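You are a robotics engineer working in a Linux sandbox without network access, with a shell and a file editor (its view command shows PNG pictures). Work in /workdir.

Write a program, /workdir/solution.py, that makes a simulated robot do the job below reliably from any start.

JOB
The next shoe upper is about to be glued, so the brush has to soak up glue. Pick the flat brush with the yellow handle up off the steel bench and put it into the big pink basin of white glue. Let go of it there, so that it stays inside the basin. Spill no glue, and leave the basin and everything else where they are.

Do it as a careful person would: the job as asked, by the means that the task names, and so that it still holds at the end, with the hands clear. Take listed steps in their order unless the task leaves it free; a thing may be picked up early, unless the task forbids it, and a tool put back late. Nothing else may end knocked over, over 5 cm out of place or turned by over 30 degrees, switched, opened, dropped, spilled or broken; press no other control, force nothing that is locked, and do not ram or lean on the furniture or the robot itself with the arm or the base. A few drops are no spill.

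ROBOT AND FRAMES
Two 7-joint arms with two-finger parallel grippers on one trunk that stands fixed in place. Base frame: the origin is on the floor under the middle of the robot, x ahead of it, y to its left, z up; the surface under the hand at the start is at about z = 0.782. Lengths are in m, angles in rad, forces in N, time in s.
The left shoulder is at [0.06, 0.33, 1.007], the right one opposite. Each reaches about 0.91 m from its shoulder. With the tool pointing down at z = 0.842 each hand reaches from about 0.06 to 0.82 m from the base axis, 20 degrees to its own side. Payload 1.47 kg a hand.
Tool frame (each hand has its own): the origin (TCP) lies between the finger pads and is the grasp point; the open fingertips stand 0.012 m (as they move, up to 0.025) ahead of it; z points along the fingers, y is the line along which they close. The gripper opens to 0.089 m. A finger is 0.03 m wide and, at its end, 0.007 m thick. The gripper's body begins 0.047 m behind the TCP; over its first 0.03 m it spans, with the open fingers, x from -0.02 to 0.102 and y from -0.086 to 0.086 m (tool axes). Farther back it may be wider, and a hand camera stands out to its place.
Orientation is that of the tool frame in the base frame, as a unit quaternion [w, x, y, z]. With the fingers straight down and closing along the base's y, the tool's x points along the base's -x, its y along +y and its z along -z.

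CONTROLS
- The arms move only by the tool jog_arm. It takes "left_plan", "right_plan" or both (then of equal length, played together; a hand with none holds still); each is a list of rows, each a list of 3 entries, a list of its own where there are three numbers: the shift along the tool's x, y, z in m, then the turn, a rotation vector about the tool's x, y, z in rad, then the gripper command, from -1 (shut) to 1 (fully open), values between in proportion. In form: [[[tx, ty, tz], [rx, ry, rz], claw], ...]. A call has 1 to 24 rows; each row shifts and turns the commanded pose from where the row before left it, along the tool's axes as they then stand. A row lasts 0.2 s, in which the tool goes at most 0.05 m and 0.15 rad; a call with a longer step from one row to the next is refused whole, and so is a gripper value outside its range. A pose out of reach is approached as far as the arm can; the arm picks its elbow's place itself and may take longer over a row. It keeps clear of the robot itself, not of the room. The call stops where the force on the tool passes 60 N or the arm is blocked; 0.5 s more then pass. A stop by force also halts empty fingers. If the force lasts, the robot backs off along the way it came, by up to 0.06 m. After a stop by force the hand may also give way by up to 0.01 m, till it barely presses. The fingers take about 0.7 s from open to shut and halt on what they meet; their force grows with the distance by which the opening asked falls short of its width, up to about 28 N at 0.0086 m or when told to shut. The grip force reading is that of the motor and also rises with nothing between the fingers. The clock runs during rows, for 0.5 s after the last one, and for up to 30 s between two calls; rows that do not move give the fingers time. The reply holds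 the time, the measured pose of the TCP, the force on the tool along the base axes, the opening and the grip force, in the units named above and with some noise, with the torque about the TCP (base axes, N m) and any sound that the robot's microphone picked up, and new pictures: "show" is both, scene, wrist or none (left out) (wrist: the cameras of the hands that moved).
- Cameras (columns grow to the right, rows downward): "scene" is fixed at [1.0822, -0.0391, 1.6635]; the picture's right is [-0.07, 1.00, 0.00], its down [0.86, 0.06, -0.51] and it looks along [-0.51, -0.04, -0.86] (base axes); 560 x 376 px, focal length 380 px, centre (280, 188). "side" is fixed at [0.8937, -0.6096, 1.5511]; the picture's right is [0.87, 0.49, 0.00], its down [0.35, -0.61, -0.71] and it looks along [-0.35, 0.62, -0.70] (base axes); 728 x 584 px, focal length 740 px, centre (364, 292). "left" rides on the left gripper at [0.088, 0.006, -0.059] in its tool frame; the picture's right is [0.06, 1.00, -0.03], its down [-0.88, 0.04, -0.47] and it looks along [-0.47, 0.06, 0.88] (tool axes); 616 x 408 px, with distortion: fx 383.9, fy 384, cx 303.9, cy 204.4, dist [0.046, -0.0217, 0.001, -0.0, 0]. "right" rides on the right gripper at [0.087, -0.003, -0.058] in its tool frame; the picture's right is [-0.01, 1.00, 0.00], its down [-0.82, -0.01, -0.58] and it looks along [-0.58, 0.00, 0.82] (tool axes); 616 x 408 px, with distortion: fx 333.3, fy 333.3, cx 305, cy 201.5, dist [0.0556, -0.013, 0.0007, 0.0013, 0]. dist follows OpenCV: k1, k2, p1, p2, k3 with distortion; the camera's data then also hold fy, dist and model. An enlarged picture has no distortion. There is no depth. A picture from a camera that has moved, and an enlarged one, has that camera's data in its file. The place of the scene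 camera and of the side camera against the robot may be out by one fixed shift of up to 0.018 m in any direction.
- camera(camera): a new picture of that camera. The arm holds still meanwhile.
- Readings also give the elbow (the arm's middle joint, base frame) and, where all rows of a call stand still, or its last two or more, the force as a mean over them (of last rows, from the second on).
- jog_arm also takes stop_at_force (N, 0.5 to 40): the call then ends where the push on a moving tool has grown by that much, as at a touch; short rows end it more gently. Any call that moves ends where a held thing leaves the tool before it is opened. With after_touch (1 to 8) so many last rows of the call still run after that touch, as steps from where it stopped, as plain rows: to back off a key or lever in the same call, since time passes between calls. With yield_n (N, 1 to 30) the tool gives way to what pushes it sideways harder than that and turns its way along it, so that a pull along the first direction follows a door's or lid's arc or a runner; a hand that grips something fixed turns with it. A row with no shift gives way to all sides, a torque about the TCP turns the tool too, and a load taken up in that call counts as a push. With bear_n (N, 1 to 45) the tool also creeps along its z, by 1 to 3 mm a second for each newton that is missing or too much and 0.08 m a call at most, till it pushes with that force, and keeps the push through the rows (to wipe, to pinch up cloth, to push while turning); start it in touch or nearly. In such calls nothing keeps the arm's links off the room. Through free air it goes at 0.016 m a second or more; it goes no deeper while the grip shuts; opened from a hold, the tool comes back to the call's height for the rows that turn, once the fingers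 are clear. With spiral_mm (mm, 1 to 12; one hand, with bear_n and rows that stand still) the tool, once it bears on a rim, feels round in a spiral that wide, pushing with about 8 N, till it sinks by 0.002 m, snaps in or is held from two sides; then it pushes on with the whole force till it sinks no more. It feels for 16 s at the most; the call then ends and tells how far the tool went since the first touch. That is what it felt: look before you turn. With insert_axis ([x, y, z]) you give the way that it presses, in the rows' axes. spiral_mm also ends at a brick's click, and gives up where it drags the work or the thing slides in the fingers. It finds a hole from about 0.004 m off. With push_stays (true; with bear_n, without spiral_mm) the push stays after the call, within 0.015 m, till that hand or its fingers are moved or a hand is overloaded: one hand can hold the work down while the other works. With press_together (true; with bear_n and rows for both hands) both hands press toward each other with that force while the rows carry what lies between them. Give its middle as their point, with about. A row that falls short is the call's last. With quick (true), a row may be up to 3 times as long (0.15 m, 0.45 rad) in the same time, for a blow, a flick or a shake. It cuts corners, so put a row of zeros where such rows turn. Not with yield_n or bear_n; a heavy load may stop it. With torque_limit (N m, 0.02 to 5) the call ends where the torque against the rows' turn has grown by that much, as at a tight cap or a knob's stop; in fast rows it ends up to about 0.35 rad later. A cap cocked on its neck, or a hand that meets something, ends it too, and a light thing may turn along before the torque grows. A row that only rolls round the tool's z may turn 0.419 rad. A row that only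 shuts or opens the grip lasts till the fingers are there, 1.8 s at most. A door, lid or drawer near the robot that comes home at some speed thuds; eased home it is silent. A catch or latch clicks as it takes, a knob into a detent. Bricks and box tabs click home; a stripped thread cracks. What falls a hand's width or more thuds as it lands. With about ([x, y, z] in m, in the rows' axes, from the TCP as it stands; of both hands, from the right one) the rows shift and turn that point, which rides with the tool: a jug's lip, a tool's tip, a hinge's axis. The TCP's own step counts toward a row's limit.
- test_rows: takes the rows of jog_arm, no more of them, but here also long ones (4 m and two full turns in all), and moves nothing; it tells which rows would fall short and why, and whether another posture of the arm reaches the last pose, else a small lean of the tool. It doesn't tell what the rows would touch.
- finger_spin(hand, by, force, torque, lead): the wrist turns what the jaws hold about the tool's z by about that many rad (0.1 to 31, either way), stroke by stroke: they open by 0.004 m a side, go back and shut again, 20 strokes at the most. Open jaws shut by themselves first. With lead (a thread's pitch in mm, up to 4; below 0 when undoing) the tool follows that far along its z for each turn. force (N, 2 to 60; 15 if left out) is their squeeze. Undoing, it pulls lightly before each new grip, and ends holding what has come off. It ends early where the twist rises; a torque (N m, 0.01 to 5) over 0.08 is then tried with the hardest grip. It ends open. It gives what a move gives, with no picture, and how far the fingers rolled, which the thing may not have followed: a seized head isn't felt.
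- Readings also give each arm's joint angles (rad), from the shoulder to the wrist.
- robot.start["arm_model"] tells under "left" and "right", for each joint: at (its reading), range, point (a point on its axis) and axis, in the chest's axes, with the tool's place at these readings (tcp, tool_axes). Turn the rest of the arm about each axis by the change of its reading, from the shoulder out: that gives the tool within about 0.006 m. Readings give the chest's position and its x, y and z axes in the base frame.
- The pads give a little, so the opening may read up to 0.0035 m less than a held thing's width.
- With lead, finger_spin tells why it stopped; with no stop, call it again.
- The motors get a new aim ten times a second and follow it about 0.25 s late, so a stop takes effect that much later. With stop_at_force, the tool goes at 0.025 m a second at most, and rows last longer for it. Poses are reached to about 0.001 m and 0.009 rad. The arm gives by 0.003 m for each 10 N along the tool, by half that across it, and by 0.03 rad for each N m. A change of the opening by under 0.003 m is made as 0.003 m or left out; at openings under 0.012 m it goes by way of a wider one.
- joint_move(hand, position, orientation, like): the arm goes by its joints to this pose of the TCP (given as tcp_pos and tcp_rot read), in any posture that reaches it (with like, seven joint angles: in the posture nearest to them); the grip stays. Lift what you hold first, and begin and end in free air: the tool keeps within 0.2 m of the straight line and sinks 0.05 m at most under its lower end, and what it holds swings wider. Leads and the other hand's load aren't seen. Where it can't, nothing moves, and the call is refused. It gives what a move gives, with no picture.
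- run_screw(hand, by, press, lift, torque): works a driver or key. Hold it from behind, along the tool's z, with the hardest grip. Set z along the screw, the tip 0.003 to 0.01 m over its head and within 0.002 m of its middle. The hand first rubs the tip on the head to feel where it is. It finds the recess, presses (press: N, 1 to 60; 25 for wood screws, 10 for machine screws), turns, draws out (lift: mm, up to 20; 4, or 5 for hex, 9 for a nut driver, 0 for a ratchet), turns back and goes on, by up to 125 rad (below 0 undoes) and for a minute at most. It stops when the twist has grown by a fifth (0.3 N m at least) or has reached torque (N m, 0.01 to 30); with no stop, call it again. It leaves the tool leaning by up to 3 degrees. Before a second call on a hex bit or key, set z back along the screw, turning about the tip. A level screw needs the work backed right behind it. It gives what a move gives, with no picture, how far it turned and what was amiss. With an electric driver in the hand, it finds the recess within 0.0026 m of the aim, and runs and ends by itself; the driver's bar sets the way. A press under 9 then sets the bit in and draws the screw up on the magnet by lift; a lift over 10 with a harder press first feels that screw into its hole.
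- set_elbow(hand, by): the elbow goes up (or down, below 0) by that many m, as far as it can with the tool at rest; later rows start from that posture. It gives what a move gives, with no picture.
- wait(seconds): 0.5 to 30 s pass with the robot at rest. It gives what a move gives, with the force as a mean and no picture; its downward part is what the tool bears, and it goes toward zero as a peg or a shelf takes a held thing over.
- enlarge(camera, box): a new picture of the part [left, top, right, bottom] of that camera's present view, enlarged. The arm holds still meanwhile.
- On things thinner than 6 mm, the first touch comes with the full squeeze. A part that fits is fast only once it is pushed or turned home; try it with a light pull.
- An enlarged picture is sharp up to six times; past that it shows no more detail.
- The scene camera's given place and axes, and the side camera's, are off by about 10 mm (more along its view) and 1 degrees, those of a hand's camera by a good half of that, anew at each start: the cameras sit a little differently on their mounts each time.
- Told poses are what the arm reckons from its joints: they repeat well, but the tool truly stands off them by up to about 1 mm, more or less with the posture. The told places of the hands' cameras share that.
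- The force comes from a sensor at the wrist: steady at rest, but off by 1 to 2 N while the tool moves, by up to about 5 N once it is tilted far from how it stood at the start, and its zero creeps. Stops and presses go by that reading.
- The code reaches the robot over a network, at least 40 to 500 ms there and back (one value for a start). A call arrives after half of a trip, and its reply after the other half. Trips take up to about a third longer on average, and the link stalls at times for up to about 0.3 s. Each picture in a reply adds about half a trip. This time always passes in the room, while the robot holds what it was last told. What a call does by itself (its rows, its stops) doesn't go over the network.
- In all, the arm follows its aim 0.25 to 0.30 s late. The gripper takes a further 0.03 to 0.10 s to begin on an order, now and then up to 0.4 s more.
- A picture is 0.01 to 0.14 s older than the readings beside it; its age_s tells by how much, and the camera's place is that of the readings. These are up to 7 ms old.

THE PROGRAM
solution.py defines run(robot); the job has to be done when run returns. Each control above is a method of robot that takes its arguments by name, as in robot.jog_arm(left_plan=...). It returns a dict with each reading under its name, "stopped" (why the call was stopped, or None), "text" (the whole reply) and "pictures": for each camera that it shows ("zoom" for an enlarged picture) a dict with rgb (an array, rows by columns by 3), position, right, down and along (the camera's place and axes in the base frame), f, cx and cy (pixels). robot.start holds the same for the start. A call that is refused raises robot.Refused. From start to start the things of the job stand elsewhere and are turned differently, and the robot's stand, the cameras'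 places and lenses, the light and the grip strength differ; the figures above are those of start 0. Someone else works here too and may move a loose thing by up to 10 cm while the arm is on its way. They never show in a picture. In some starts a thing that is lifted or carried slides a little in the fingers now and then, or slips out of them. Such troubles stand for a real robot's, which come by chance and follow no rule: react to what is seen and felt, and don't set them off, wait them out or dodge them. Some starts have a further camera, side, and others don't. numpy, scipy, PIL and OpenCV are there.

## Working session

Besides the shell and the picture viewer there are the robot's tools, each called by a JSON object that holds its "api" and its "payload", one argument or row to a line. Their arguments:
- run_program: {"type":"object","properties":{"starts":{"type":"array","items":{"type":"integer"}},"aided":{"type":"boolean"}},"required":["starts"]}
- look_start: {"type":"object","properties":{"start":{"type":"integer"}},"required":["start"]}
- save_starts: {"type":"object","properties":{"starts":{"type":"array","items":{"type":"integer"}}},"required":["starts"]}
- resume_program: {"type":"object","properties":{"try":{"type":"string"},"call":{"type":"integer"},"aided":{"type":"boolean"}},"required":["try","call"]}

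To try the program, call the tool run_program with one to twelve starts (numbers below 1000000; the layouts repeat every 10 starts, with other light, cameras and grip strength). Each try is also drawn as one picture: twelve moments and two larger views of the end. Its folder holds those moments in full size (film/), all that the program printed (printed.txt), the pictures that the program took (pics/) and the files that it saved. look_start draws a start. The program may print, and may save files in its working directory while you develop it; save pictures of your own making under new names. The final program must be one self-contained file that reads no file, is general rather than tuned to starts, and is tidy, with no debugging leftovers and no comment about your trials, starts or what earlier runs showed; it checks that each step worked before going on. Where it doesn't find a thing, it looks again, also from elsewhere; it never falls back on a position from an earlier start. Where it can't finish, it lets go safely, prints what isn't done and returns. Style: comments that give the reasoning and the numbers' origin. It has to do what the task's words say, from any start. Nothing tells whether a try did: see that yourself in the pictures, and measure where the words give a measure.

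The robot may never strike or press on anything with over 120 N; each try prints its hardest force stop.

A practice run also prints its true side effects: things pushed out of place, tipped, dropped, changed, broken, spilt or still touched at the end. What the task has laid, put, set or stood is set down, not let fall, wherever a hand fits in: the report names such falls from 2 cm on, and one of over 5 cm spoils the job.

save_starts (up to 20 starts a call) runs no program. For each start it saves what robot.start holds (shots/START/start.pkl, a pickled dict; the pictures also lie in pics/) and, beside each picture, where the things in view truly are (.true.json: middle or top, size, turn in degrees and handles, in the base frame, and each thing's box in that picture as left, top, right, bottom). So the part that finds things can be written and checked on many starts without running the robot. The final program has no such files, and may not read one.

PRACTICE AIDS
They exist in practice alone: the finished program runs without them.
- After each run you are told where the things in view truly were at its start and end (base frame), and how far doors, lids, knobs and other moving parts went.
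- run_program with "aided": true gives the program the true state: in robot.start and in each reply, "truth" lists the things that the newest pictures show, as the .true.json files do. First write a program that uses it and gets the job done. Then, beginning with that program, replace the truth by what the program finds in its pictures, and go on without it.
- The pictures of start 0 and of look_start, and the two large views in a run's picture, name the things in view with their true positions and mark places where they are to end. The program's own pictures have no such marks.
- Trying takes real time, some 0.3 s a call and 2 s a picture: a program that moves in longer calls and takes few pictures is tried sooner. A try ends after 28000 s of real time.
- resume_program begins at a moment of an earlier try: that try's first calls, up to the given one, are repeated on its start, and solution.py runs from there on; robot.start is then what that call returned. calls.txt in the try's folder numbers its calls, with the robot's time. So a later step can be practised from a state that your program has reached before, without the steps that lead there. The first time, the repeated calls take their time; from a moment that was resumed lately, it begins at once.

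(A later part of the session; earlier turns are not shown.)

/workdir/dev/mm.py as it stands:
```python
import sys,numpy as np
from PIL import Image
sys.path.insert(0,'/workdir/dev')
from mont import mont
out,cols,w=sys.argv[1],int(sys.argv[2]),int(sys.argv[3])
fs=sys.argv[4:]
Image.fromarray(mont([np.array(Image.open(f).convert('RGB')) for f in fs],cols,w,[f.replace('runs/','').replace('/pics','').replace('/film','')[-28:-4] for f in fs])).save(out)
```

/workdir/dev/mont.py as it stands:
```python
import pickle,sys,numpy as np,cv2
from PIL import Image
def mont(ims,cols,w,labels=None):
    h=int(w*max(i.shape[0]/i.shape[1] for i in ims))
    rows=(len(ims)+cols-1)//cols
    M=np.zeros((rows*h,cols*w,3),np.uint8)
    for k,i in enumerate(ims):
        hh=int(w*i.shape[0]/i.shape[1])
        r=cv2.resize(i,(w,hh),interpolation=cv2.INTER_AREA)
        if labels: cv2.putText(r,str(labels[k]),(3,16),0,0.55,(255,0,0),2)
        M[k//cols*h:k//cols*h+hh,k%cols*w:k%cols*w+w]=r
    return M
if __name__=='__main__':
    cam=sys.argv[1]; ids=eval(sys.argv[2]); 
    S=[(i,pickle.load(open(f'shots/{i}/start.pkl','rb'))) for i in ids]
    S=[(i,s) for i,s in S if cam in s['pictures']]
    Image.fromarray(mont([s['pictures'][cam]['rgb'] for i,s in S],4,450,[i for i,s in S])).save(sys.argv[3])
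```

View /workdir/dev/a.png

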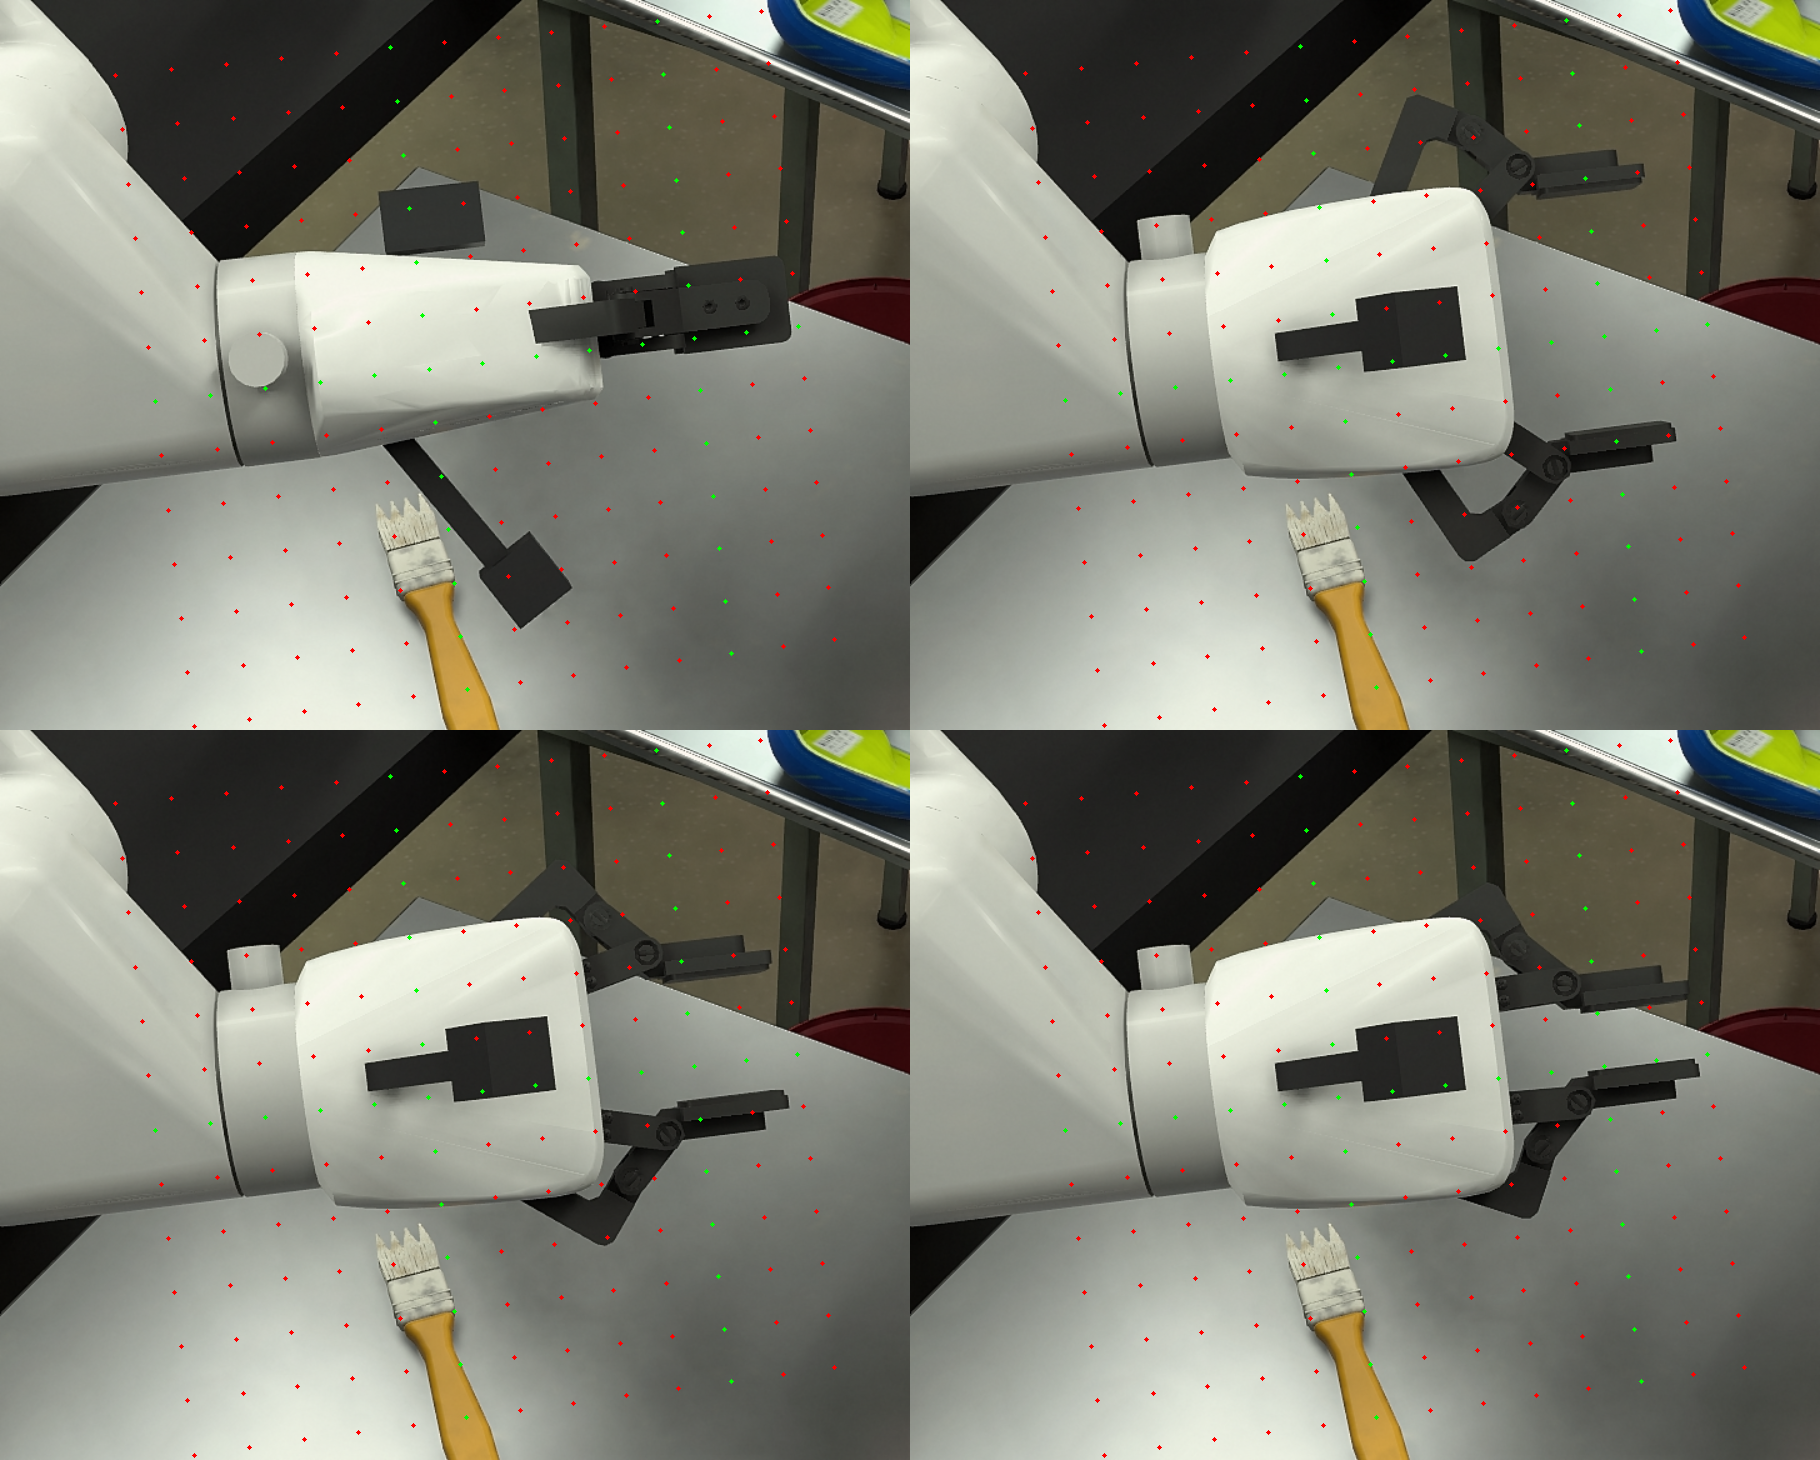

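```bash
cd /workdir; cat > dev/search.py <<'E'
import numpy as np, itertools
from scipy.spatial.transform import Rotation as Rot
def hand_points(o):
    P=[]
    def bar(a,b,n): P.extend(np.linspace(a,b,n))
    for sx in(-1,1):
        for sy in(-1,1):
            h=o/2
            bar([sx*.016,sy*(h+.007),.025],[sx*.016,sy*(h+.007),-.016],4)
            bar([sx*.008,sy*(h+.013),.016],[sx*.015,sy*(h+.016),-.02],3)
            bar([sx*.015,sy*(h+.016),-.02],[sx*.015,sy*(h/2+.025),-.047],3)
            bar([sx*.007,sy*(h+.016),-.018],[sx*.007,sy*(h+.05),-.04],5)
            bar([sx*.007,sy*(h+.05),-.046],[sx*.007,sy*.05,-.085],4)
            bar([sx*.021,sy*.048,-.047],[sx*.028,sy*.04,-.15],9)
            bar([sx*.022,sy*.025,-.047],[sx*.038,sy*.02,-.15],9)
    for sy in(-1,1):
        bar([-.058,sy*.02,-.082],[-.058,sy*.02,-.12],4); bar([-.036,sy*.02,-.082],[-.058,sy*.02,-.082],3)
        for x,z in((.078,-.06),(.1,-.052),(.115,-.08)): P.append([x,sy*.018,z])
    return np.array(P)
def seg(r,h,a,b):
    a=np.array(a);d=np.array(b)-a; t=np.clip(((r-a[0])*d[0]+(h-a[1])*d[1])/(d@d),0,1)
    return np.hypot(r-a[0]-t*d[0],h-a[1]-t*d[1])
def basin_d(X):
    r=np.hypot(X[...,0],X[...,1]);h=X[...,2]
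    inner=np.where(h<0.108,(0.083+0.385*h-r)*0.933,1)
    return np.minimum(inner,seg(r,h,(.131,.109),(.137,.109))-.006)
def reach(T,z,S):
    F=T-0.247*z-S;a=(F*z).sum(-1);b=np.linalg.norm(F-a[...,None]*z,axis=-1);return np.hypot(a,b-0.076)
if __name__=='__main__':
    H=hand_points(0.034)
    out=[]
    for th,e in itertools.product((24,28,32,36),(0.03,0.04,0.05)):
      for flip in(1,-1):
        g=np.array(list(itertools.product(range(0,181,10),range(-60,61,5),range(-20,61,5))),float)
        psi,rho,gam=np.radians(g.T); t=np.radians(th)
        hE=0.008+0.014*abs(np.sin(rho))+0.177*np.sin(t); rE=0.083+0.385*hE-0.003
        E=np.c_[-rE*np.cos(psi),rE*np.sin(psi),hE]
        B=(Rot.from_euler('ZYX',np.c_[-psi,np.full(len(g),t),rho])).as_matrix()
        u=B[:,:,0]
        R=B@Rot.from_euler('y',-gam).as_matrix()@np.array([[flip,0,0],[0,-flip,0],[0,0,-1.]])
        # lowest finger corner 5 mm under the axis
        back=(0.025*np.cos(gam)+0.014*abs(np.sin(gam))-0.005)/np.cos(gam)
        T=E+(e+0.008*np.sign(gam))[:,None]*u-back[:,None]*R[:,:,2]
        X=T[:,None]+np.einsum('nij,kj->nki',R,H)
        cl=basin_d(X).min(1); gl=X[...,2].min(1)-0.047
        Ds=np.arange(0.7,1.0,0.005)
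        ok=np.array([reach(T,R[:,:,2],np.array([-D,0,0.225]))<0.642 for D in Ds])
        Dm=0.695+ok.sum(0)*0.005
        out.append(np.c_[g,np.full(len(g),th),np.full(len(g),e),np.full(len(g),flip),cl,gl,Dm])
    out=np.vstack(out); np.set_printoptions(suppress=True,precision=3,linewidth=150)
    print('psi rho gam th e flip clear glue Dmax')
    for rmax in(0,20,30,45,60):
      for gam in(0,15,30,40,50,60):
        for flip in(1,-1):
          q=out[(out[:,2]==gam)&(abs(out[:,1])<=rmax)&(out[:,5]==flip)&(out[:,6]>0.008)&(out[:,7]>0.008)]
          if len(q): print(rmax,q[np.argmax(q[:,8]+q[:,6]*.1)])
E
python3 dev/search.py
```

```text
psi rho gam th e flip clear glue Dmax
0 [170.      0.      0.     36.      0.05    1.      0.014   0.022   0.775]
0 [170.      0.      0.     36.      0.05   -1.      0.014   0.022   0.775]
0 [ 0.     0.    15.    24.     0.03   1.     0.012  0.014  0.735]
0 [ 0.     0.    15.    24.     0.03  -1.     0.012  0.014  0.735]
0 [ 0.     0.    30.    24.     0.03   1.     0.012  0.018  0.81 ]
0 [ 0.     0.    30.    24.     0.03  -1.     0.012  0.018  0.81 ]
0 [ 0.     0.    40.    24.     0.03   1.     0.011  0.018  0.86 ]
0 [ 0.     0.    40.    24.     0.03  -1.     0.011  0.018  0.86 ]
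0 [ 0.     0.    50.    24.     0.04   1.     0.009  0.014  0.895]
0 [ 0.     0.    50.    28.     0.04  -1.     0.014  0.024  0.885]
0 [ 0.     0.    60.    28.     0.05   1.     0.008  0.02   0.92 ]
0 [ 0.     0.    60.    36.     0.04  -1.     0.008  0.043  0.905]
20 [110.     20.      0.     32.      0.05    1.      0.011   0.014   0.81 ]
20 [110.     20.      0.     32.      0.05   -1.      0.011   0.014   0.81 ]
20 [80.    20.    15.    28.     0.05   1.     0.016  0.009  0.8  ]
20 [80.    20.    15.    28.     0.05  -1.     0.016  0.009  0.8  ]
20 [30.    15.    30.    24.     0.05   1.     0.011  0.008  0.82 ]
20 [30.    15.    30.    24.     0.05  -1.     0.011  0.008  0.82 ]
20 [ 0.     0.    40.    24.     0.03   1.     0.011  0.018  0.86 ]
20 [ 0.     0.    40.    24.     0.03  -1.     0.011  0.018  0.86 ]
20 [ 0.     0.    50.    24.     0.04   1.     0.009  0.014  0.895]
20 [ 0.     0.    50.    28.     0.04  -1.     0.014  0.024  0.885]
20 [ 0.     0.    60.    28.     0.05   1.     0.008  0.02   0.92 ]
20 [ 0.     0.    60.    36.     0.04  -1.     0.008  0.043  0.905]
30 [100.     25.      0.     32.      0.05    1.      0.01    0.013   0.825]
30 [100.     25.      0.     32.      0.05   -1.      0.01    0.013   0.825]
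30 [70.    25.    15.    28.     0.05   1.     0.008  0.009  0.82 ]
30 [70.    25.    15.    28.     0.05  -1.     0.008  0.009  0.82 ]
30 [50.    25.    30.    36.     0.05   1.     0.01   0.029  0.825]
30 [50.    25.    30.    36.     0.05  -1.     0.01   0.029  0.825]
30 [ 0.     0.    40.    24.     0.03   1.     0.011  0.018  0.86 ]
30 [ 0.     0.    40.    24.     0.03  -1.     0.011  0.018  0.86 ]
30 [ 0.     0.    50.    24.     0.04   1.     0.009  0.014  0.895]
30 [ 0.     0.    50.    28.     0.04  -1.     0.014  0.024  0.885]
30 [ 0.     0.    60.    28.     0.05   1.     0.008  0.02   0.92 ]
30 [ 0.     0.    60.    36.     0.04  -1.     0.008  0.043  0.905]
45 [100.     25.      0.     32.      0.05    1.      0.01    0.013   0.825]
45 [100.     25.      0.     32.      0.05   -1.      0.01    0.013   0.825]
45 [70.    25.    15.    28.     0.05   1.     0.008  0.009  0.82 ]
45 [70.    25.    15.    28.     0.05  -1.     0.008  0.009  0.82 ]
45 [50.    25.    30.    36.     0.05   1.     0.01   0.029  0.825]
45 [50.    25.    30.    36.     0.05  -1.     0.01   0.029  0.825]
45 [ 0.     0.    40.    24.     0.03   1.     0.011  0.018  0.86 ]
45 [ 0.     0.    40.    24.     0.03  -1.     0.011  0.018  0.86 ]
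45 [ 0.     0.    50.    24.     0.04   1.     0.009  0.014  0.895]
45 [ 0.     0.    50.    28.     0.04  -1.     0.014  0.024  0.885]
45 [ 0.     0.    60.    28.     0.05   1.     0.008  0.02   0.92 ]
45 [ 0.     0.    60.    36.     0.04  -1.     0.008  0.043  0.905]
60 [100.     25.      0.     32.      0.05    1.      0.01    0.013   0.825]
60 [100.     25.      0.     32.      0.05   -1.      0.01    0.013   0.825]
60 [70.    25.    15.    28.     0.05   1.     0.008  0.009  0.82 ]
60 [70.    25.    15.    28.     0.05  -1.     0.008  0.009  0.82 ]
60 [50.    25.    30.    36.     0.05   1.     0.01   0.029  0.825]
60 [50.    25.    30.    36.     0.05  -1.     0.01   0.029  0.825]
60 [ 0.     0.    40.    24.     0.03   1.     0.011  0.018  0.86 ]
60 [ 0.     0.    40.    24.     0.03  -1.     0.011  0.018  0.86 ]
60 [ 0.     0.    50.    24.     0.04   1.     0.009  0.014  0.895]
60 [ 0.     0.    50.    28.     0.04  -1.     0.014  0.024  0.885]
60 [ 0.     0.    60.    28.     0.05   1.     0.008  0.02   0.92 ]
60 [ 0.     0.    60.    36.     0.04  -1.     0.008  0.043  0.905]
```

```bash
cd /workdir; cat > solution.py <<'E'
import numpy as np, pickle
from scipy.spatial.transform import Rotation as Rot
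def quat(R):
    q=Rot.from_matrix(R).as_quat(); return [float(q[3]),float(q[0]),float(q[1]),float(q[2])]
def unit(v): v=np.array(v,float); return v/np.linalg.norm(v)
UP=np.array([0,0,1.])
def tool(yaw,lean): return Rot.from_euler('ZY',[yaw,-lean]).as_matrix()@np.diag([1.,-1,-1])
def run(robot):
    st={'r':robot.start}
    def thing(r,n):
        for t in r.get('truth',[]):
            if n in t['name']: return t
    def pose():
        r=st['r'];q=r['right_tcp_rot'];return np.array(r['right_tcp_pos']),Rot.from_quat(q[1:]+q[:1]).as_matrix()
    def say(n,r):
        print(n,r['t'],r['stopped'],r['right_tcp_pos'],r['right_ft_force'],r.get('right_mean force'),r['right_torque'],r['right_opening'],r['right_grasp_force'],r['right_joint angles'],[k for k in r if 'sound' in k])
    def go(n,p1,R1,g,step=0.03,**kw):
        p,R=pose(); w=Rot.from_matrix(R.T@R1).as_rotvec()
        k=int(max(1,np.ceil(np.linalg.norm(p1-p)/step),np.ceil(np.linalg.norm(w)/0.12)))
        rows=[]
        for i in range(k):
            rows.append([(R.T@(p1-p)/k).tolist(),(w/k).tolist(),g]); R=R@Rot.from_rotvec(w/k).as_matrix()
        for i in range(0,k,24):
            st['r']=robot.jog_arm(right_plan=rows[i:i+24],**kw)
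            if st['r']['stopped']: break
        say(n,st['r']); print('   aim',p1.round(4))
    cam=robot.start['pictures']['side']
    def look(X,w=90):
        for cn in('side','scene'):
            cam=robot.start['pictures'][cn]
            d=X-cam['position']; c=np.array([d@cam['right'],d@cam['down']])/(d@cam['along'])*cam['f']+[cam['cx'],cam['cy']]
            H,W=cam['rgb'].shape[:2]; k=w*cam['f']/750
            r=robot.enlarge(camera=cn,box=[int(max(0,c[0]-k)),int(max(0,c[1]-k*.8)),int(min(W,c[0]+k)),int(min(H,c[1]+k*.8))])
        r=robot.camera(camera='right')
        print('   ',thing(r,'brush'))
    b=thing(robot.start,'brush'); B=thing(robot.start,'basin'); z0=b['foot_top_z'][0]
    yaw=np.radians(b['yaw']); u=np.array([np.cos(yaw),np.sin(yaw),0]); gam=np.radians(50)
    R=tool(yaw,gam); e=0.04
    G=np.array(b['centre'])-(0.0885-e)*u
    corner=np.array([-0.012,0,0.021])
    T=G-R@corner
    st['r']=robot.joint_move(hand='right',position=(T+0.1*UP).tolist(),orientation=quat(R)); say('jm',st['r'])
    go('over',T+0.02*UP,R,0.0)
    look(G,60)
    go('touch',T-0.012*UP,R,0.0,step=0.002,stop_at_force=3)
    go('up',pose()[0]+0.002*UP,R,0.0)
    st['r']=robot.jog_arm(right_plan=[[[0,0,0],[0,0,0],-1]]*3); say('shut',st['r'])
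    look(G,60)
    T,R=pose(); Gt=R.T@(G-T); print('Gt',Gt)
    go('lift',T+0.2*UP,R,-1)
    st['r']=robot.wait(seconds=1); say('wait',st['r'])
    look(G+0.2*UP,70)
    c=np.array(B['centre']); c[2]=z0
    a=np.arctan2(c[1]+0.33,c[0]-0.06); d=np.array([np.cos(a),np.sin(a),0]); th=np.radians(28)
    hE=0.008+0.177*np.sin(th); rE=0.083+0.385*hE-0.005
    G2=c-rE*d+hE*UP+e*(d*np.cos(th)-UP*np.sin(th)); R2=tool(a,gam-th); T2=G2-R2@Gt
    R1=tool(a,gam)
    go('carry',G2+0.07*UP-R1@Gt,R1,-1)
    look(c+0.08*UP,130)
    go('tilt',T2+0.02*UP,R2,-1,stop_at_force=3)
    look(c+0.08*UP,130)
    for i in range(8):
        go('down',pose()[0]-0.004*UP,R2,-1,step=0.002,stop_at_force=2)
        s=st['r']['stopped']
        st['r']=robot.wait(seconds=0.5); say('wait',st['r'])
        print(thing(robot.camera(camera='right'),'brush'))
        if s: break
    look(c+0.08*UP,130)
    st['r']=robot.jog_arm(right_plan=[[[0,0,0],[0,0,0],-0.2]]*3); say('open',st['r'])
    look(c+0.08*UP,130)
    go('out',pose()[0]+0.08*UP,R1,-0.2)
    look(c+0.08*UP,130)
    robot.wait(seconds=10)
    look(c+0.08*UP,130)
E
```

```text
(no output)
```

{"api": "run_program", "payload": {
  "starts": [1],
  "aided": true
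}}

```text
start 1: the program ran to its end; ended at 75 s after 63 calls; force stops 0; side effects: glue brush was dropped, not set down; glue brush was let fall 10 cm into its place; picture: runs/004_start1/film.png
truly, at the start (base frame, m): glue brush middle [0.541, -0.003, 0.78], turned 23.0 degrees; pink glue basin middle [0.887, -0.073, 0.831], turned -91.0 degrees
truly, at the end (base frame, m): glue brush middle [0.884, -0.088, 0.824], turned 24.0 degrees; pink glue basin middle [0.887, -0.073, 0.831], turned -91.0 degrees; small glue tub middle [0.94, -0.272, 0.814], turned -97.0 degrees; upper by the basin middle [0.857, 0.184, 0.793]; pot of rinsing water middle [0.867, -0.382, 0.817], turned -101.0 degrees; upper on the end plate middle [1.05, -0.237, 0.793]; beaker of clean water middle [0.994, -0.389, 0.824], turned -114.0 degrees
851, -0.078, 0.918], 'size': [0.177, 0.028, 0.012], 'yaw': 18.0, 'tilt': 0, 'foot_top_z': [0.912, 0.924]}
down 45.8 None [0.7981, -0.0967, 0.9404] [0.0, -0.7, -0.6] None [0.08, 0.02, 0.08] 0.0232 28.3 [0.185, 1.171, 0.738, 0.485, 2.251, -0.742, -2.848] []
   aim [ 0.7981 -0.0967  0.9364]
wait 47.1 None [0.7981, -0.0967, 0.9404] [0.2, -0.8, -0.5] [0.04, -0.78, -0.56] [0.08, 0.05, 0.1] 0.0232 27.5 [0.185, 1.171, 0.738, 0.485, 2.251, -0.742, -2.848] []
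{'name': 'glue brush', 'centre': [0.851, -0.078, 0.918], 'size': [0.177, 0.028, 0.012], 'yaw': 18.0, 'tilt': 0, 'foot_top_z': [0.912, 0.924]}
down 48.8 None [0.7981, -0.0967, 0.9404] [0.0, -0.8, -0.5] None [0.08, 0.03, 0.09] 0.0232 28.3 [0.185, 1.171, 0.738, 0.485, 2.251, -0.742, -2.848] []
   aim [ 0.7981 -0.0967  0.9364]
wait 50.2 None [0.7981, -0.0967, 0.9404] [-0.1, -0.9, -0.5] [0.04, -0.8, -0.55] [0.09, 0.02, 0.1] 0.0232 28.0 [0.185, 1.171, 0.738, 0.485, 2.251, -0.742, -2.848] []
{'name': 'glue brush', 'centre': [0.851, -0.078, 0.918], 'size': [0.177, 0.028, 0.012], 'yaw': 18.0, 'tilt': 0, 'foot_top_z': [0.912, 0.924]}
down 51.9 None [0.7981, -0.0967, 0.9404] [0.2, -0.7, -0.5] None [0.08, 0.05, 0.09] 0.0232 28.0 [0.185, 1.171, 0.738, 0.485, 2.251, -0.742, -2.848] []
   aim [ 0.7981 -0.0967  0.9364]
wait 53.3 None [0.7981, -0.0967, 0.9404] [0.1, -0.9, -0.5] [0.05, -0.8, -0.54] [0.09, 0.04, 0.11] 0.0232 27.2 [0.185, 1.171, 0.738, 0.485, 2.251, -0.742, -2.848] []
{'name': 'glue brush', 'centre': [0.851, -0.078, 0.918], 'size': [0.177, 0.028, 0.012], 'yaw': 18.0, 'tilt': 0, 'foot_top_z': [0.912, 0.924]}
    {'name': 'glue brush', 'centre': [0.851, -0.078, 0.918], 'size': [0.177, 0.028, 0.012], 'yaw': 18.0, 'tilt': 0, 'foot_top_z': [0.912, 0.924]}
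open 57.3 None [0.7981, -0.0967, 0.9404] [0.0, -0.8, -0.3] [0.04, -0.8, -0.31] [0.09, 0.02, 0.1] 0.0361 0.0 [0.185, 1.171, 0.738, 0.487, 2.251, -0.742, -2.848] []
    {'name': 'glue brush', 'centre': [0.884, -0.088, 0.824], 'size': [0.177, 0.028, 0.012], 'yaw': 24.0, 'tilt': 0, 'foot_top_z': [0.818, 0.83]}
out 60.7 None [0.7964, -0.0972, 0.9476] [0.1, -0.9, -0.1] None [0.08, 0.03, 0.11] 0.0361 0.0 [0.161, 1.185, 0.902, 0.49, 2.077, -0.787, -2.813] []
   aim [ 0.7981 -0.0967  1.0204]
    {'name': 'glue brush', 'centre': [0.884, -0.088, 0.824], 'size': [0.177, 0.028, 0.012], 'yaw': 24.0, 'tilt': 0, 'foot_top_z': [0.818, 0.83]}
    {'name': 'glue brush', 'centre': [0.884, -0.088, 0.824], 'size': [0.177, 0.028, 0.012], 'yaw': 24.0, 'tilt': 0, 'foot_top_z': [0.818, 0.83]}
```

```bash
cd /workdir; head -26 runs/004_start1/printed.txt | cut -c1-330; ls runs/004_start1/pics/*zoom.png | tr '\n' ' '; Z=($(ls runs/004_start1/pics/*zoom.png)); python3 dev/mm.py dev/a.png 3 600 ${Z[2]} ${Z[3]} ${Z[4]} ${Z[8]} ${Z[12]} ${Z[13]}
```

```text
jm 3.4 None [0.488, -0.0251, 0.9028] [-0.2, -1.1, 0.1] None [0.09, 0.05, 0.14] 0.0888 0.0 [1.012, 0.169, -0.147, 2.555, 0.74, -0.511, -0.34] []
over 4.9 None [0.489, -0.0255, 0.8223] [-0.2, -1.0, -0.3] None [0.09, 0.02, 0.11] 0.0449 0.0 [0.869, 0.442, -0.066, 2.553, 0.447, -0.726, -0.049] []
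   aim [ 0.4886 -0.0252  0.8227]
    {'name': 'glue brush', 'centre': [0.541, -0.003, 0.78], 'size': [0.177, 0.028, 0.012], 'yaw': 23.0, 'tilt': 0, 'foot_top_z': [0.774, 0.786]}
touch 10.2 stopped in row 13 (right hand): the force on the tool changed by as much as was asked; the commanded pose now lies on the row's line, as far along as the tool got [0.4892, -0.0253, 0.8005] [0.1, -0.5, 0.3] None [0.04, 0.04, 0.09] 0.0449 0.0 [0.841, 0.518, -0.052, 2.534, 0.398, -0.778, -0.012] []
   aim [ 0.4886 -0.0252  0.7907]
up 11.3 None [0.4893, -0.0252, 0.8025] [-0.2, -0.6, -0.2] None [0.07, 0.0, 0.07] 0.0449 0.0 [0.852, 0.511, -0.056, 2.534, 0.417, -0.771, -0.017] []
   aim [ 0.4892 -0.0253  0.8025]
shut 13.3 None [0.4893, -0.0252, 0.8025] [-0.1, -0.5, -0.2] [-0.09, -0.53, -0.22] [0.08, -0.01, 0.07] 0.0232 27.7 [0.852, 0.511, -0.056, 2.534, 0.417, -0.771, -0.017] []
    {'name': 'glue brush', 'centre': [0.541, -0.003, 0.78], 'size': [0.177, 0.028, 0.012], 'yaw': 23.0, 'tilt': 0, 'foot_top_z': [0.774, 0.786]}
Gt [-0.01219372 -0.00022666  0.02044142]
lift 17.4 None [0.4887, -0.0246, 1.0024] [0.0, -0.8, -0.3] None [0.08, 0.05, 0.09] 0.0232 27.7 [1.136, 0.003, -0.206, 2.196, 1.901, -0.421, -1.566] []
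   aim [ 0.4893 -0.0252  1.0025]
wait 19.3 None [0.4888, -0.0248, 1.0021] [-0.1, -0.7, -0.4] [-0.17, -0.67, -0.35] [0.08, 0.03, 0.08] 0.0232 28.2 [1.136, 0.005, -0.206, 2.196, 1.899, -0.422, -1.566] []
    {'name': 'glue brush', 'centre': [0.54, -0.003, 0.979], 'size': [0.177, 0.028, 0.012], 'yaw': 23.0, 'tilt': 0, 'foot_top_z': [0.973, 0.985]}
carry 24.7 None [0.798, -0.0961, 0.9405] [0.1, -0.8, 0.1] None [0.07, 0.11, 0.11] 0.0232 28.4 [0.187, 1.173, 0.738, 0.483, 2.251, -0.742, -2.85] []
   aim [ 0.8053 -0.0986  0.9388]
    {'name': 'glue brush', 'centre': [0.851, -0.078, 0.918], 'size': [0.177, 0.028, 0.012], 'yaw': 17.0, 'tilt': 0, 'foot_top_z': [0.912, 0.924]}
tilt 27.5 None [0.7981, -0.0967, 0.9404] [-0.1, -0.9, -0.5] None [0.09, 0.02, 0.1] 0.0232 28.3 [0.185, 1.171, 0.738, 0.485, 2.251, -0.742, -2.848] []
   aim [ 0.8163 -0.0952  0.8898]
    {'name': 'glue brush', 'centre': [0.851, -0.078, 0.918], 'size': [0.177, 0.028, 0.012], 'yaw': 17.0, 'tilt': 0, 'foot_top_z': [0.912, 0.924]}
down 30.4 None [0.7981, -0.0967, 0.9404] [0.0, -0.8, -0.5] None [0.08, 0.03, 0.09] 0.0232 27.8 [0.185, 1.171, 0.738, 0.485, 2.251, -0.742, -2.848] []
   aim [ 0.7981 -0.0967  0.9364]
wait 31.8 None [0.7981, -0.0967, 0.9404] [-0.1, -1.0, -0.4] [0.01, -0.81, -0.52] [0.1, 0.02, 0.11] 0.0232 27.4 [0.185, 1.171, 0.738, 0.485, 2.251, -0.742, -2.848] []
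{'name': 'glue brush', 'centre': [0.851, -0.078, 0.918], 'size': [0.177, 0.028, 0.012], 'yaw': 18.0, 'tilt': 0, 'foot_top_z': [0.912, 0.924]}
down 33.5 None [0.7981, -0.0967, 0.9404] [0.1, -0.8, -0.5] None [0.08, 0.03, 0.09] 0.0232 27.5 [0.185, 1.171, 0.738, 0.485, 2.251, -0.742, -2.848] []
runs/004_start1/pics/003_zoom.png runs/004_start1/pics/005_zoom.png runs/004_start1/pics/011_zoom.png runs/004_start1/pics/012_zoom.png runs/004_start1/pics/017_zoom.png runs/004_start1/pics/018_zoom.png runs/004_start1/pics/022_zoom.png runs/004_start1/pics/023_zoom.png runs/004_start1/pics/026_zoom.png runs/004_start1/pics/027_zoom.png runs/004_start1/pics/057_zoom.png runs/004_start1/pics/059_zoom.png runs/004_start1/pics/062_zoom.png runs/004_start1/pics/063_zoom.png runs/004_start1/pics/067_zoom.png runs/004_start1/pics/068_zoom.png runs/004_start1/pics/072_zoom.png runs/004_start1/pics/073_zoom.png 
```

View /workdir/dev/a.png

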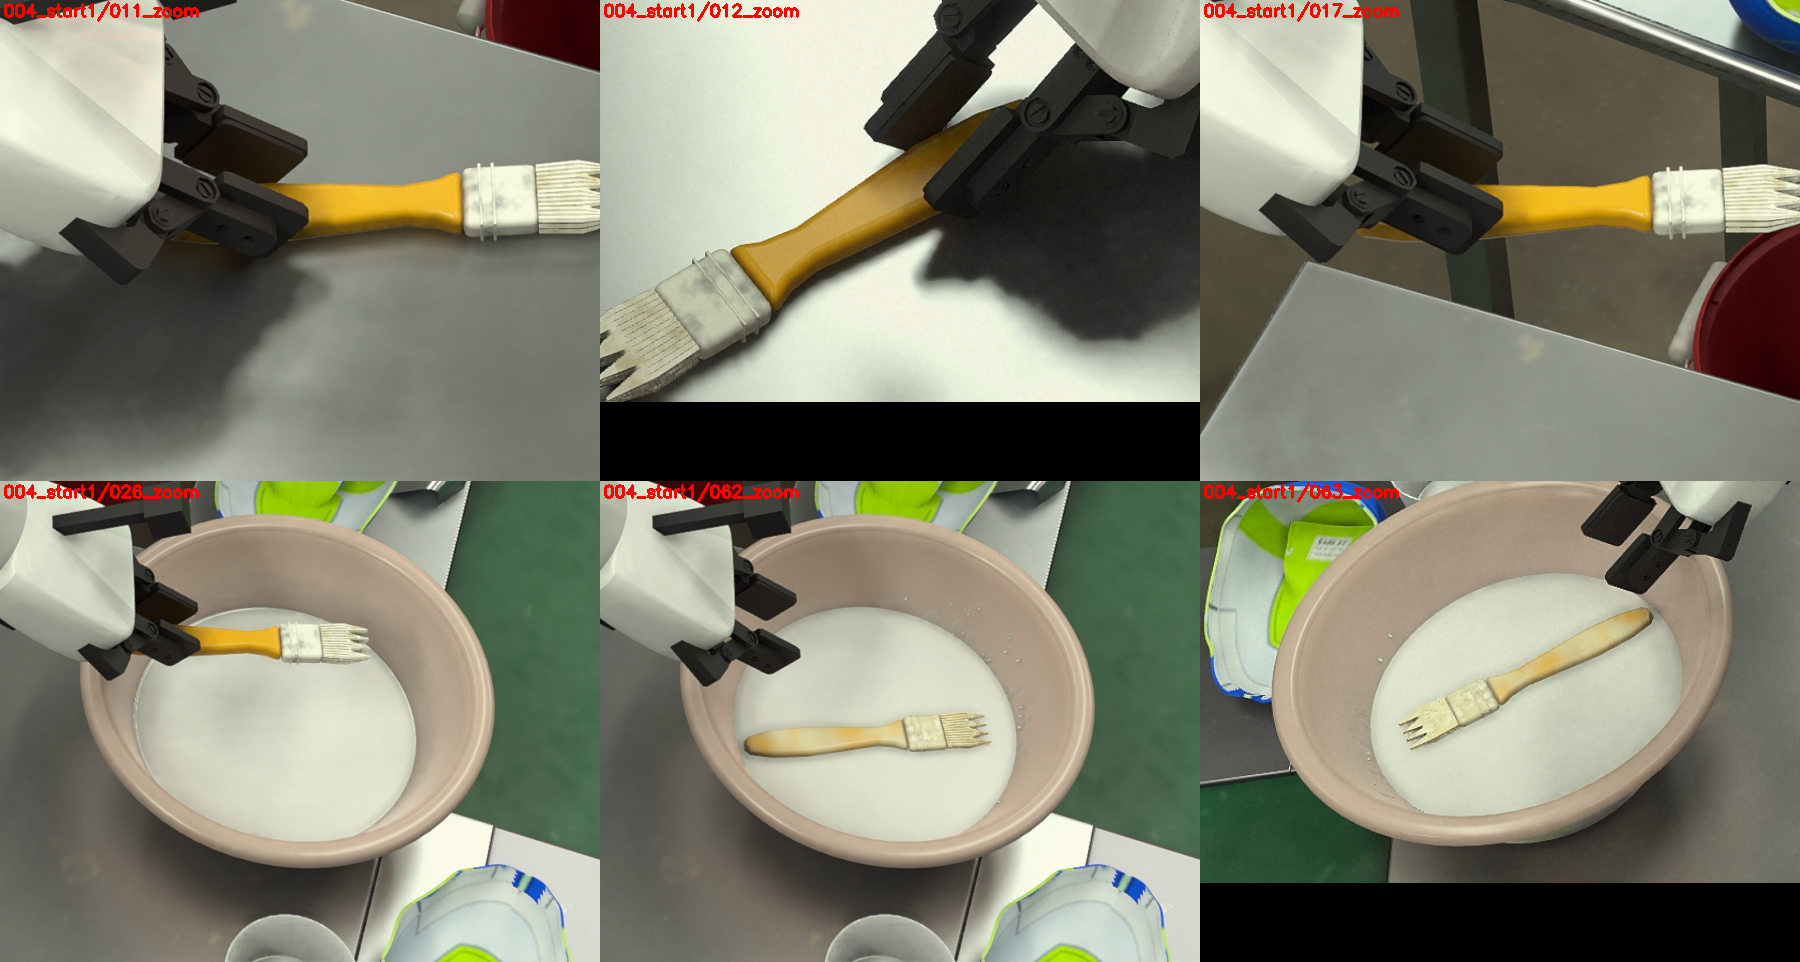

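```bash
cd /workdir; cat > dev/search2.py <<'E'
import sys; sys.path.insert(0,'dev')
from search import *
from scipy.optimize import minimize
H=hand_points(0.033)
BR=np.array([[0,-.006,-.005],[0,.006,-.005],[.177,.014,-.004],[.177,-.014,-.004]])
def ev(x,gam,flip,D):
    psi,th,rho,cx,cy,hc,e=x*np.array([1,1,1,.1,.1,.1,.1])
    B=Rot.from_euler('ZYX',[-psi,th,rho]).as_matrix();u=B[:,0]
    E=np.array([cx,cy,hc])-0.0885*u
    R=B@Rot.from_euler('y',-gam).as_matrix()@np.diag([flip,-flip,-1.])
    T=E+e*u-R@np.array([-0.012*flip*np.clip(gam/0.3,-1,1),0,0.0205])
    X=T+H@R.T
    return basin_d(X),X[:,2].min()-0.048,basin_d(E+BR@B.T),0.640-reach(T,R[:,2],np.array([-D,0,0.225]))
np.set_printoptions(suppress=True,precision=3,linewidth=150)
for D in(0.83,0.87,0.90,0.93):
  for gam in(0,15,30,40,50,60):
    best=None
    for psi in(0.05,0.8,1.5):
        def con(y):
            a,b,c,d=ev(y[:7],np.radians(gam),1,D); m=y[7]*.1
            return 10*np.r_[a-m,b-m,c-m*.7,d]
        r=minimize(lambda y:-y[7],[psi,0.2,0.5*np.sin(psi),0,0,.6,.4,0],constraints={'type':'ineq','fun':con},bounds=[(0,3),(0.05,.6),(-1,1),(-1,1),(-1,1),(.45,.62),(.3,.5),(-1,1)],method='SLSQP')
        if con(r.x).min()>-1e-3 and(best is None or r.fun<best.fun): best=r
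    if best is not None: print(D,gam,'psi th rho',np.degrees(best.x[:3]).round(),'cx cy hc e margin',best.x[3:]*.1)
E
python3 dev/search2.py
```

```text
0.83 0 psi th rho [115.  34.  26.] cx cy hc e margin [0.012 0.016 0.062 0.03  0.026]
0.83 15 psi th rho [94. 34. 30.] cx cy hc e margin [0.007 0.012 0.062 0.03  0.024]
0.83 30 psi th rho [64. 34. 35.] cx cy hc e margin [0.012 0.022 0.062 0.036 0.025]
0.83 40 psi th rho [ 0. 25.  0.] cx cy hc e margin [-0.013  0.     0.062  0.03   0.032]
0.83 50 psi th rho [ 0. 34. -0.] cx cy hc e margin [-0.017 -0.     0.062  0.03   0.041]
0.83 60 psi th rho [24. 34.  0.] cx cy hc e margin [-0.015  0.007  0.062  0.032  0.04 ]
0.87 0 psi th rho [90. 33. 51.] cx cy hc e margin [0.024 0.01  0.062 0.03  0.018]
0.87 15 psi th rho [76. 34. 53.] cx cy hc e margin [0.026 0.019 0.062 0.032 0.017]
0.87 30 psi th rho [63. 34. 51.] cx cy hc e margin [0.019 0.02  0.062 0.041 0.016]
0.87 40 psi th rho [ 0. 16. -0.] cx cy hc e margin [-0.009 -0.     0.062  0.03   0.024]
0.87 50 psi th rho [ 0. 26.  0.] cx cy hc e margin [-0.013  0.     0.062  0.03   0.033]
0.87 60 psi th rho [ 3. 34.  0.] cx cy hc e margin [-0.016  0.001  0.062  0.032  0.04 ]
0.9 0 psi th rho [82. 20. 54.] cx cy hc e margin [ 0.001 -0.004  0.062  0.03  -0.001]
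0.9 15 psi th rho [68. 23. 57.] cx cy hc e margin [0.011 0.004 0.062 0.03  0.001]
0.9 30 psi th rho [61. 30. 57.] cx cy hc e margin [ 0.011 -0.001  0.062  0.031  0.004]
0.9 40 psi th rho [ 0.  6. -0.] cx cy hc e margin [ 0.001 -0.     0.062  0.03   0.014]
0.9 50 psi th rho [ 0. 19. -0.] cx cy hc e margin [-0.015  0.     0.062  0.03   0.021]
0.9 60 psi th rho [ 0. 29. -0.] cx cy hc e margin [-0.018  0.     0.062  0.03   0.029]
0.93 0 psi th rho [86. 34. 57.] cx cy hc e margin [-0.027  0.005  0.062  0.03  -0.026]
0.93 15 psi th rho [71. 23. 57.] cx cy hc e margin [-0.019 -0.005  0.062  0.03  -0.025]
0.93 30 psi th rho [69. 26. 57.] cx cy hc e margin [-0.017 -0.032  0.062  0.03  -0.02 ]
0.93 40 psi th rho [0. 3. 0.] cx cy hc e margin [-0.019  0.     0.062  0.03  -0.002]
0.93 50 psi th rho [0. 6. 0.] cx cy hc e margin [0.    0.    0.062 0.03  0.004]
0.93 60 psi th rho [ 0. 22.  0.] cx cy hc e margin [-0.02   0.     0.062  0.03   0.016]
```

{"api": "save_starts", "payload": {
  "starts": [20,21,22,23,24,25,26,27,28,29,30,31,32,33,34,35,36,37,38,39]
}}

```text
shots/20: start.pkl, pics/000_scene.true.json, pics/000_right.true.json, pics/000_left.true.json, pics/000_side.true.json
shots/21: start.pkl, pics/000_scene.true.json, pics/000_right.true.json, pics/000_left.true.json, pics/000_side.true.json
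shots/22: start.pkl, pics/000_scene.true.json, pics/000_right.true.json, pics/000_left.true.json, pics/000_side.true.json
shots/23: start.pkl, pics/000_scene.true.json, pics/000_right.true.json, pics/000_left.true.json, pics/000_side.true.json
shots/24: start.pkl, pics/000_scene.true.json, pics/000_right.true.json, pics/000_left.true.json, pics/000_side.true.json
shots/25: start.pkl, pics/000_scene.true.json, pics/000_right.true.json, pics/000_left.true.json, pics/000_side.true.json
shots/26: start.pkl, pics/000_scene.true.json, pics/000_right.true.json, pics/000_left.true.json, pics/000_side.true.json
shots/27: start.pkl, pics/000_scene.true.json, pics/000_right.true.json, pics/000_left.true.json, pics/000_side.true.json
shots/28: start.pkl, pics/000_scene.true.json, pics/000_right.true.json, pics/000_left.true.json, pics/000_side.true.json
shots/29: start.pkl, pics/000_scene.true.json, pics/000_right.true.json, pics/000_left.true.json, pics/000_side.true.json
shots/30: start.pkl, pics/000_scene.true.json, pics/000_right.true.json, pics/000_left.true.json, pics/000_side.true.json
shots/31: start.pkl, pics/000_scene.true.json, pics/000_right.true.json, pics/000_left.true.json, pics/000_side.true.json
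shots/32: start.pkl, pics/000_scene.true.json, pics/000_right.true.json, pics/000_left.true.json, pics/000_side.true.json
shots/33: start.pkl, pics/000_scene.true.json, pics/000_right.true.json, pics/000_left.true.json, pics/000_side.true.json
shots/34: start.pkl, pics/000_scene.true.json, pics/000_right.true.json, pics/000_left.true.json, pics/000_side.true.json
shots/35: start.pkl, pics/000_scene.true.json, pics/000_right.true.json, pics/000_left.true.json, pics/000_side.true.json
shots/36: start.pkl, pics/000_scene.true.json, pics/000_right.true.json, pics/000_left.true.json, pics/000_side.true.json
shots/37: start.pkl, pics/000_scene.true.json, pics/000_right.true.json, pics/000_left.true.json, pics/000_side.true.json
shots/38: start.pkl, pics/000_scene.true.json, pics/000_right.true.json, pics/000_left.true.json, pics/000_side.true.json
shots/39: start.pkl, pics/000_scene.true.json, pics/000_right.true.json, pics/000_left.true.json, pics/000_side.true.json
```

{"api": "save_starts", "payload": {
  "starts": [40,41,42,43,44,45,46,47,48,49,50,51,52,53,54,55,56,57,58,59]
}}

```text
shots/40: start.pkl, pics/000_scene.true.json, pics/000_right.true.json, pics/000_left.true.json, pics/000_side.true.json
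shots/41: start.pkl, pics/000_scene.true.json, pics/000_right.true.json, pics/000_left.true.json, pics/000_side.true.json
shots/42: start.pkl, pics/000_scene.true.json, pics/000_right.true.json, pics/000_left.true.json, pics/000_side.true.json
shots/43: start.pkl, pics/000_scene.true.json, pics/000_right.true.json, pics/000_left.true.json, pics/000_side.true.json
shots/44: start.pkl, pics/000_scene.true.json, pics/000_right.true.json, pics/000_left.true.json, pics/000_side.true.json
shots/45: start.pkl, pics/000_scene.true.json, pics/000_right.true.json, pics/000_left.true.json, pics/000_side.true.json
shots/46: start.pkl, pics/000_scene.true.json, pics/000_right.true.json, pics/000_left.true.json, pics/000_side.true.json
shots/47: start.pkl, pics/000_scene.true.json, pics/000_right.true.json, pics/000_left.true.json, pics/000_side.true.json
shots/48: start.pkl, pics/000_scene.true.json, pics/000_right.true.json, pics/000_left.true.json, pics/000_side.true.json
shots/49: start.pkl, pics/000_scene.true.json, pics/000_right.true.json, pics/000_left.true.json, pics/000_side.true.json
shots/50: start.pkl, pics/000_scene.true.json, pics/000_right.true.json, pics/000_left.true.json, pics/000_side.true.json
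shots/51: start.pkl, pics/000_scene.true.json, pics/000_right.true.json, pics/000_left.true.json, pics/000_side.true.json
shots/52: start.pkl, pics/000_scene.true.json, pics/000_right.true.json, pics/000_left.true.json, pics/000_side.true.json
shots/53: start.pkl, pics/000_scene.true.json, pics/000_right.true.json, pics/000_left.true.json, pics/000_side.true.json
shots/54: start.pkl, pics/000_scene.true.json, pics/000_right.true.json, pics/000_left.true.json, pics/000_side.true.json
shots/55: start.pkl, pics/000_scene.true.json, pics/000_right.true.json, pics/000_left.true.json, pics/000_side.true.json
shots/56: start.pkl, pics/000_scene.true.json, pics/000_right.true.json, pics/000_left.true.json, pics/000_side.true.json
shots/57: start.pkl, pics/000_scene.true.json, pics/000_right.true.json, pics/000_left.true.json, pics/000_side.true.json
shots/58: start.pkl, pics/000_scene.true.json, pics/000_right.true.json, pics/000_left.true.json, pics/000_side.true.json
shots/59: start.pkl, pics/000_scene.true.json, pics/000_right.true.json, pics/000_left.true.json, pics/000_side.true.json
```

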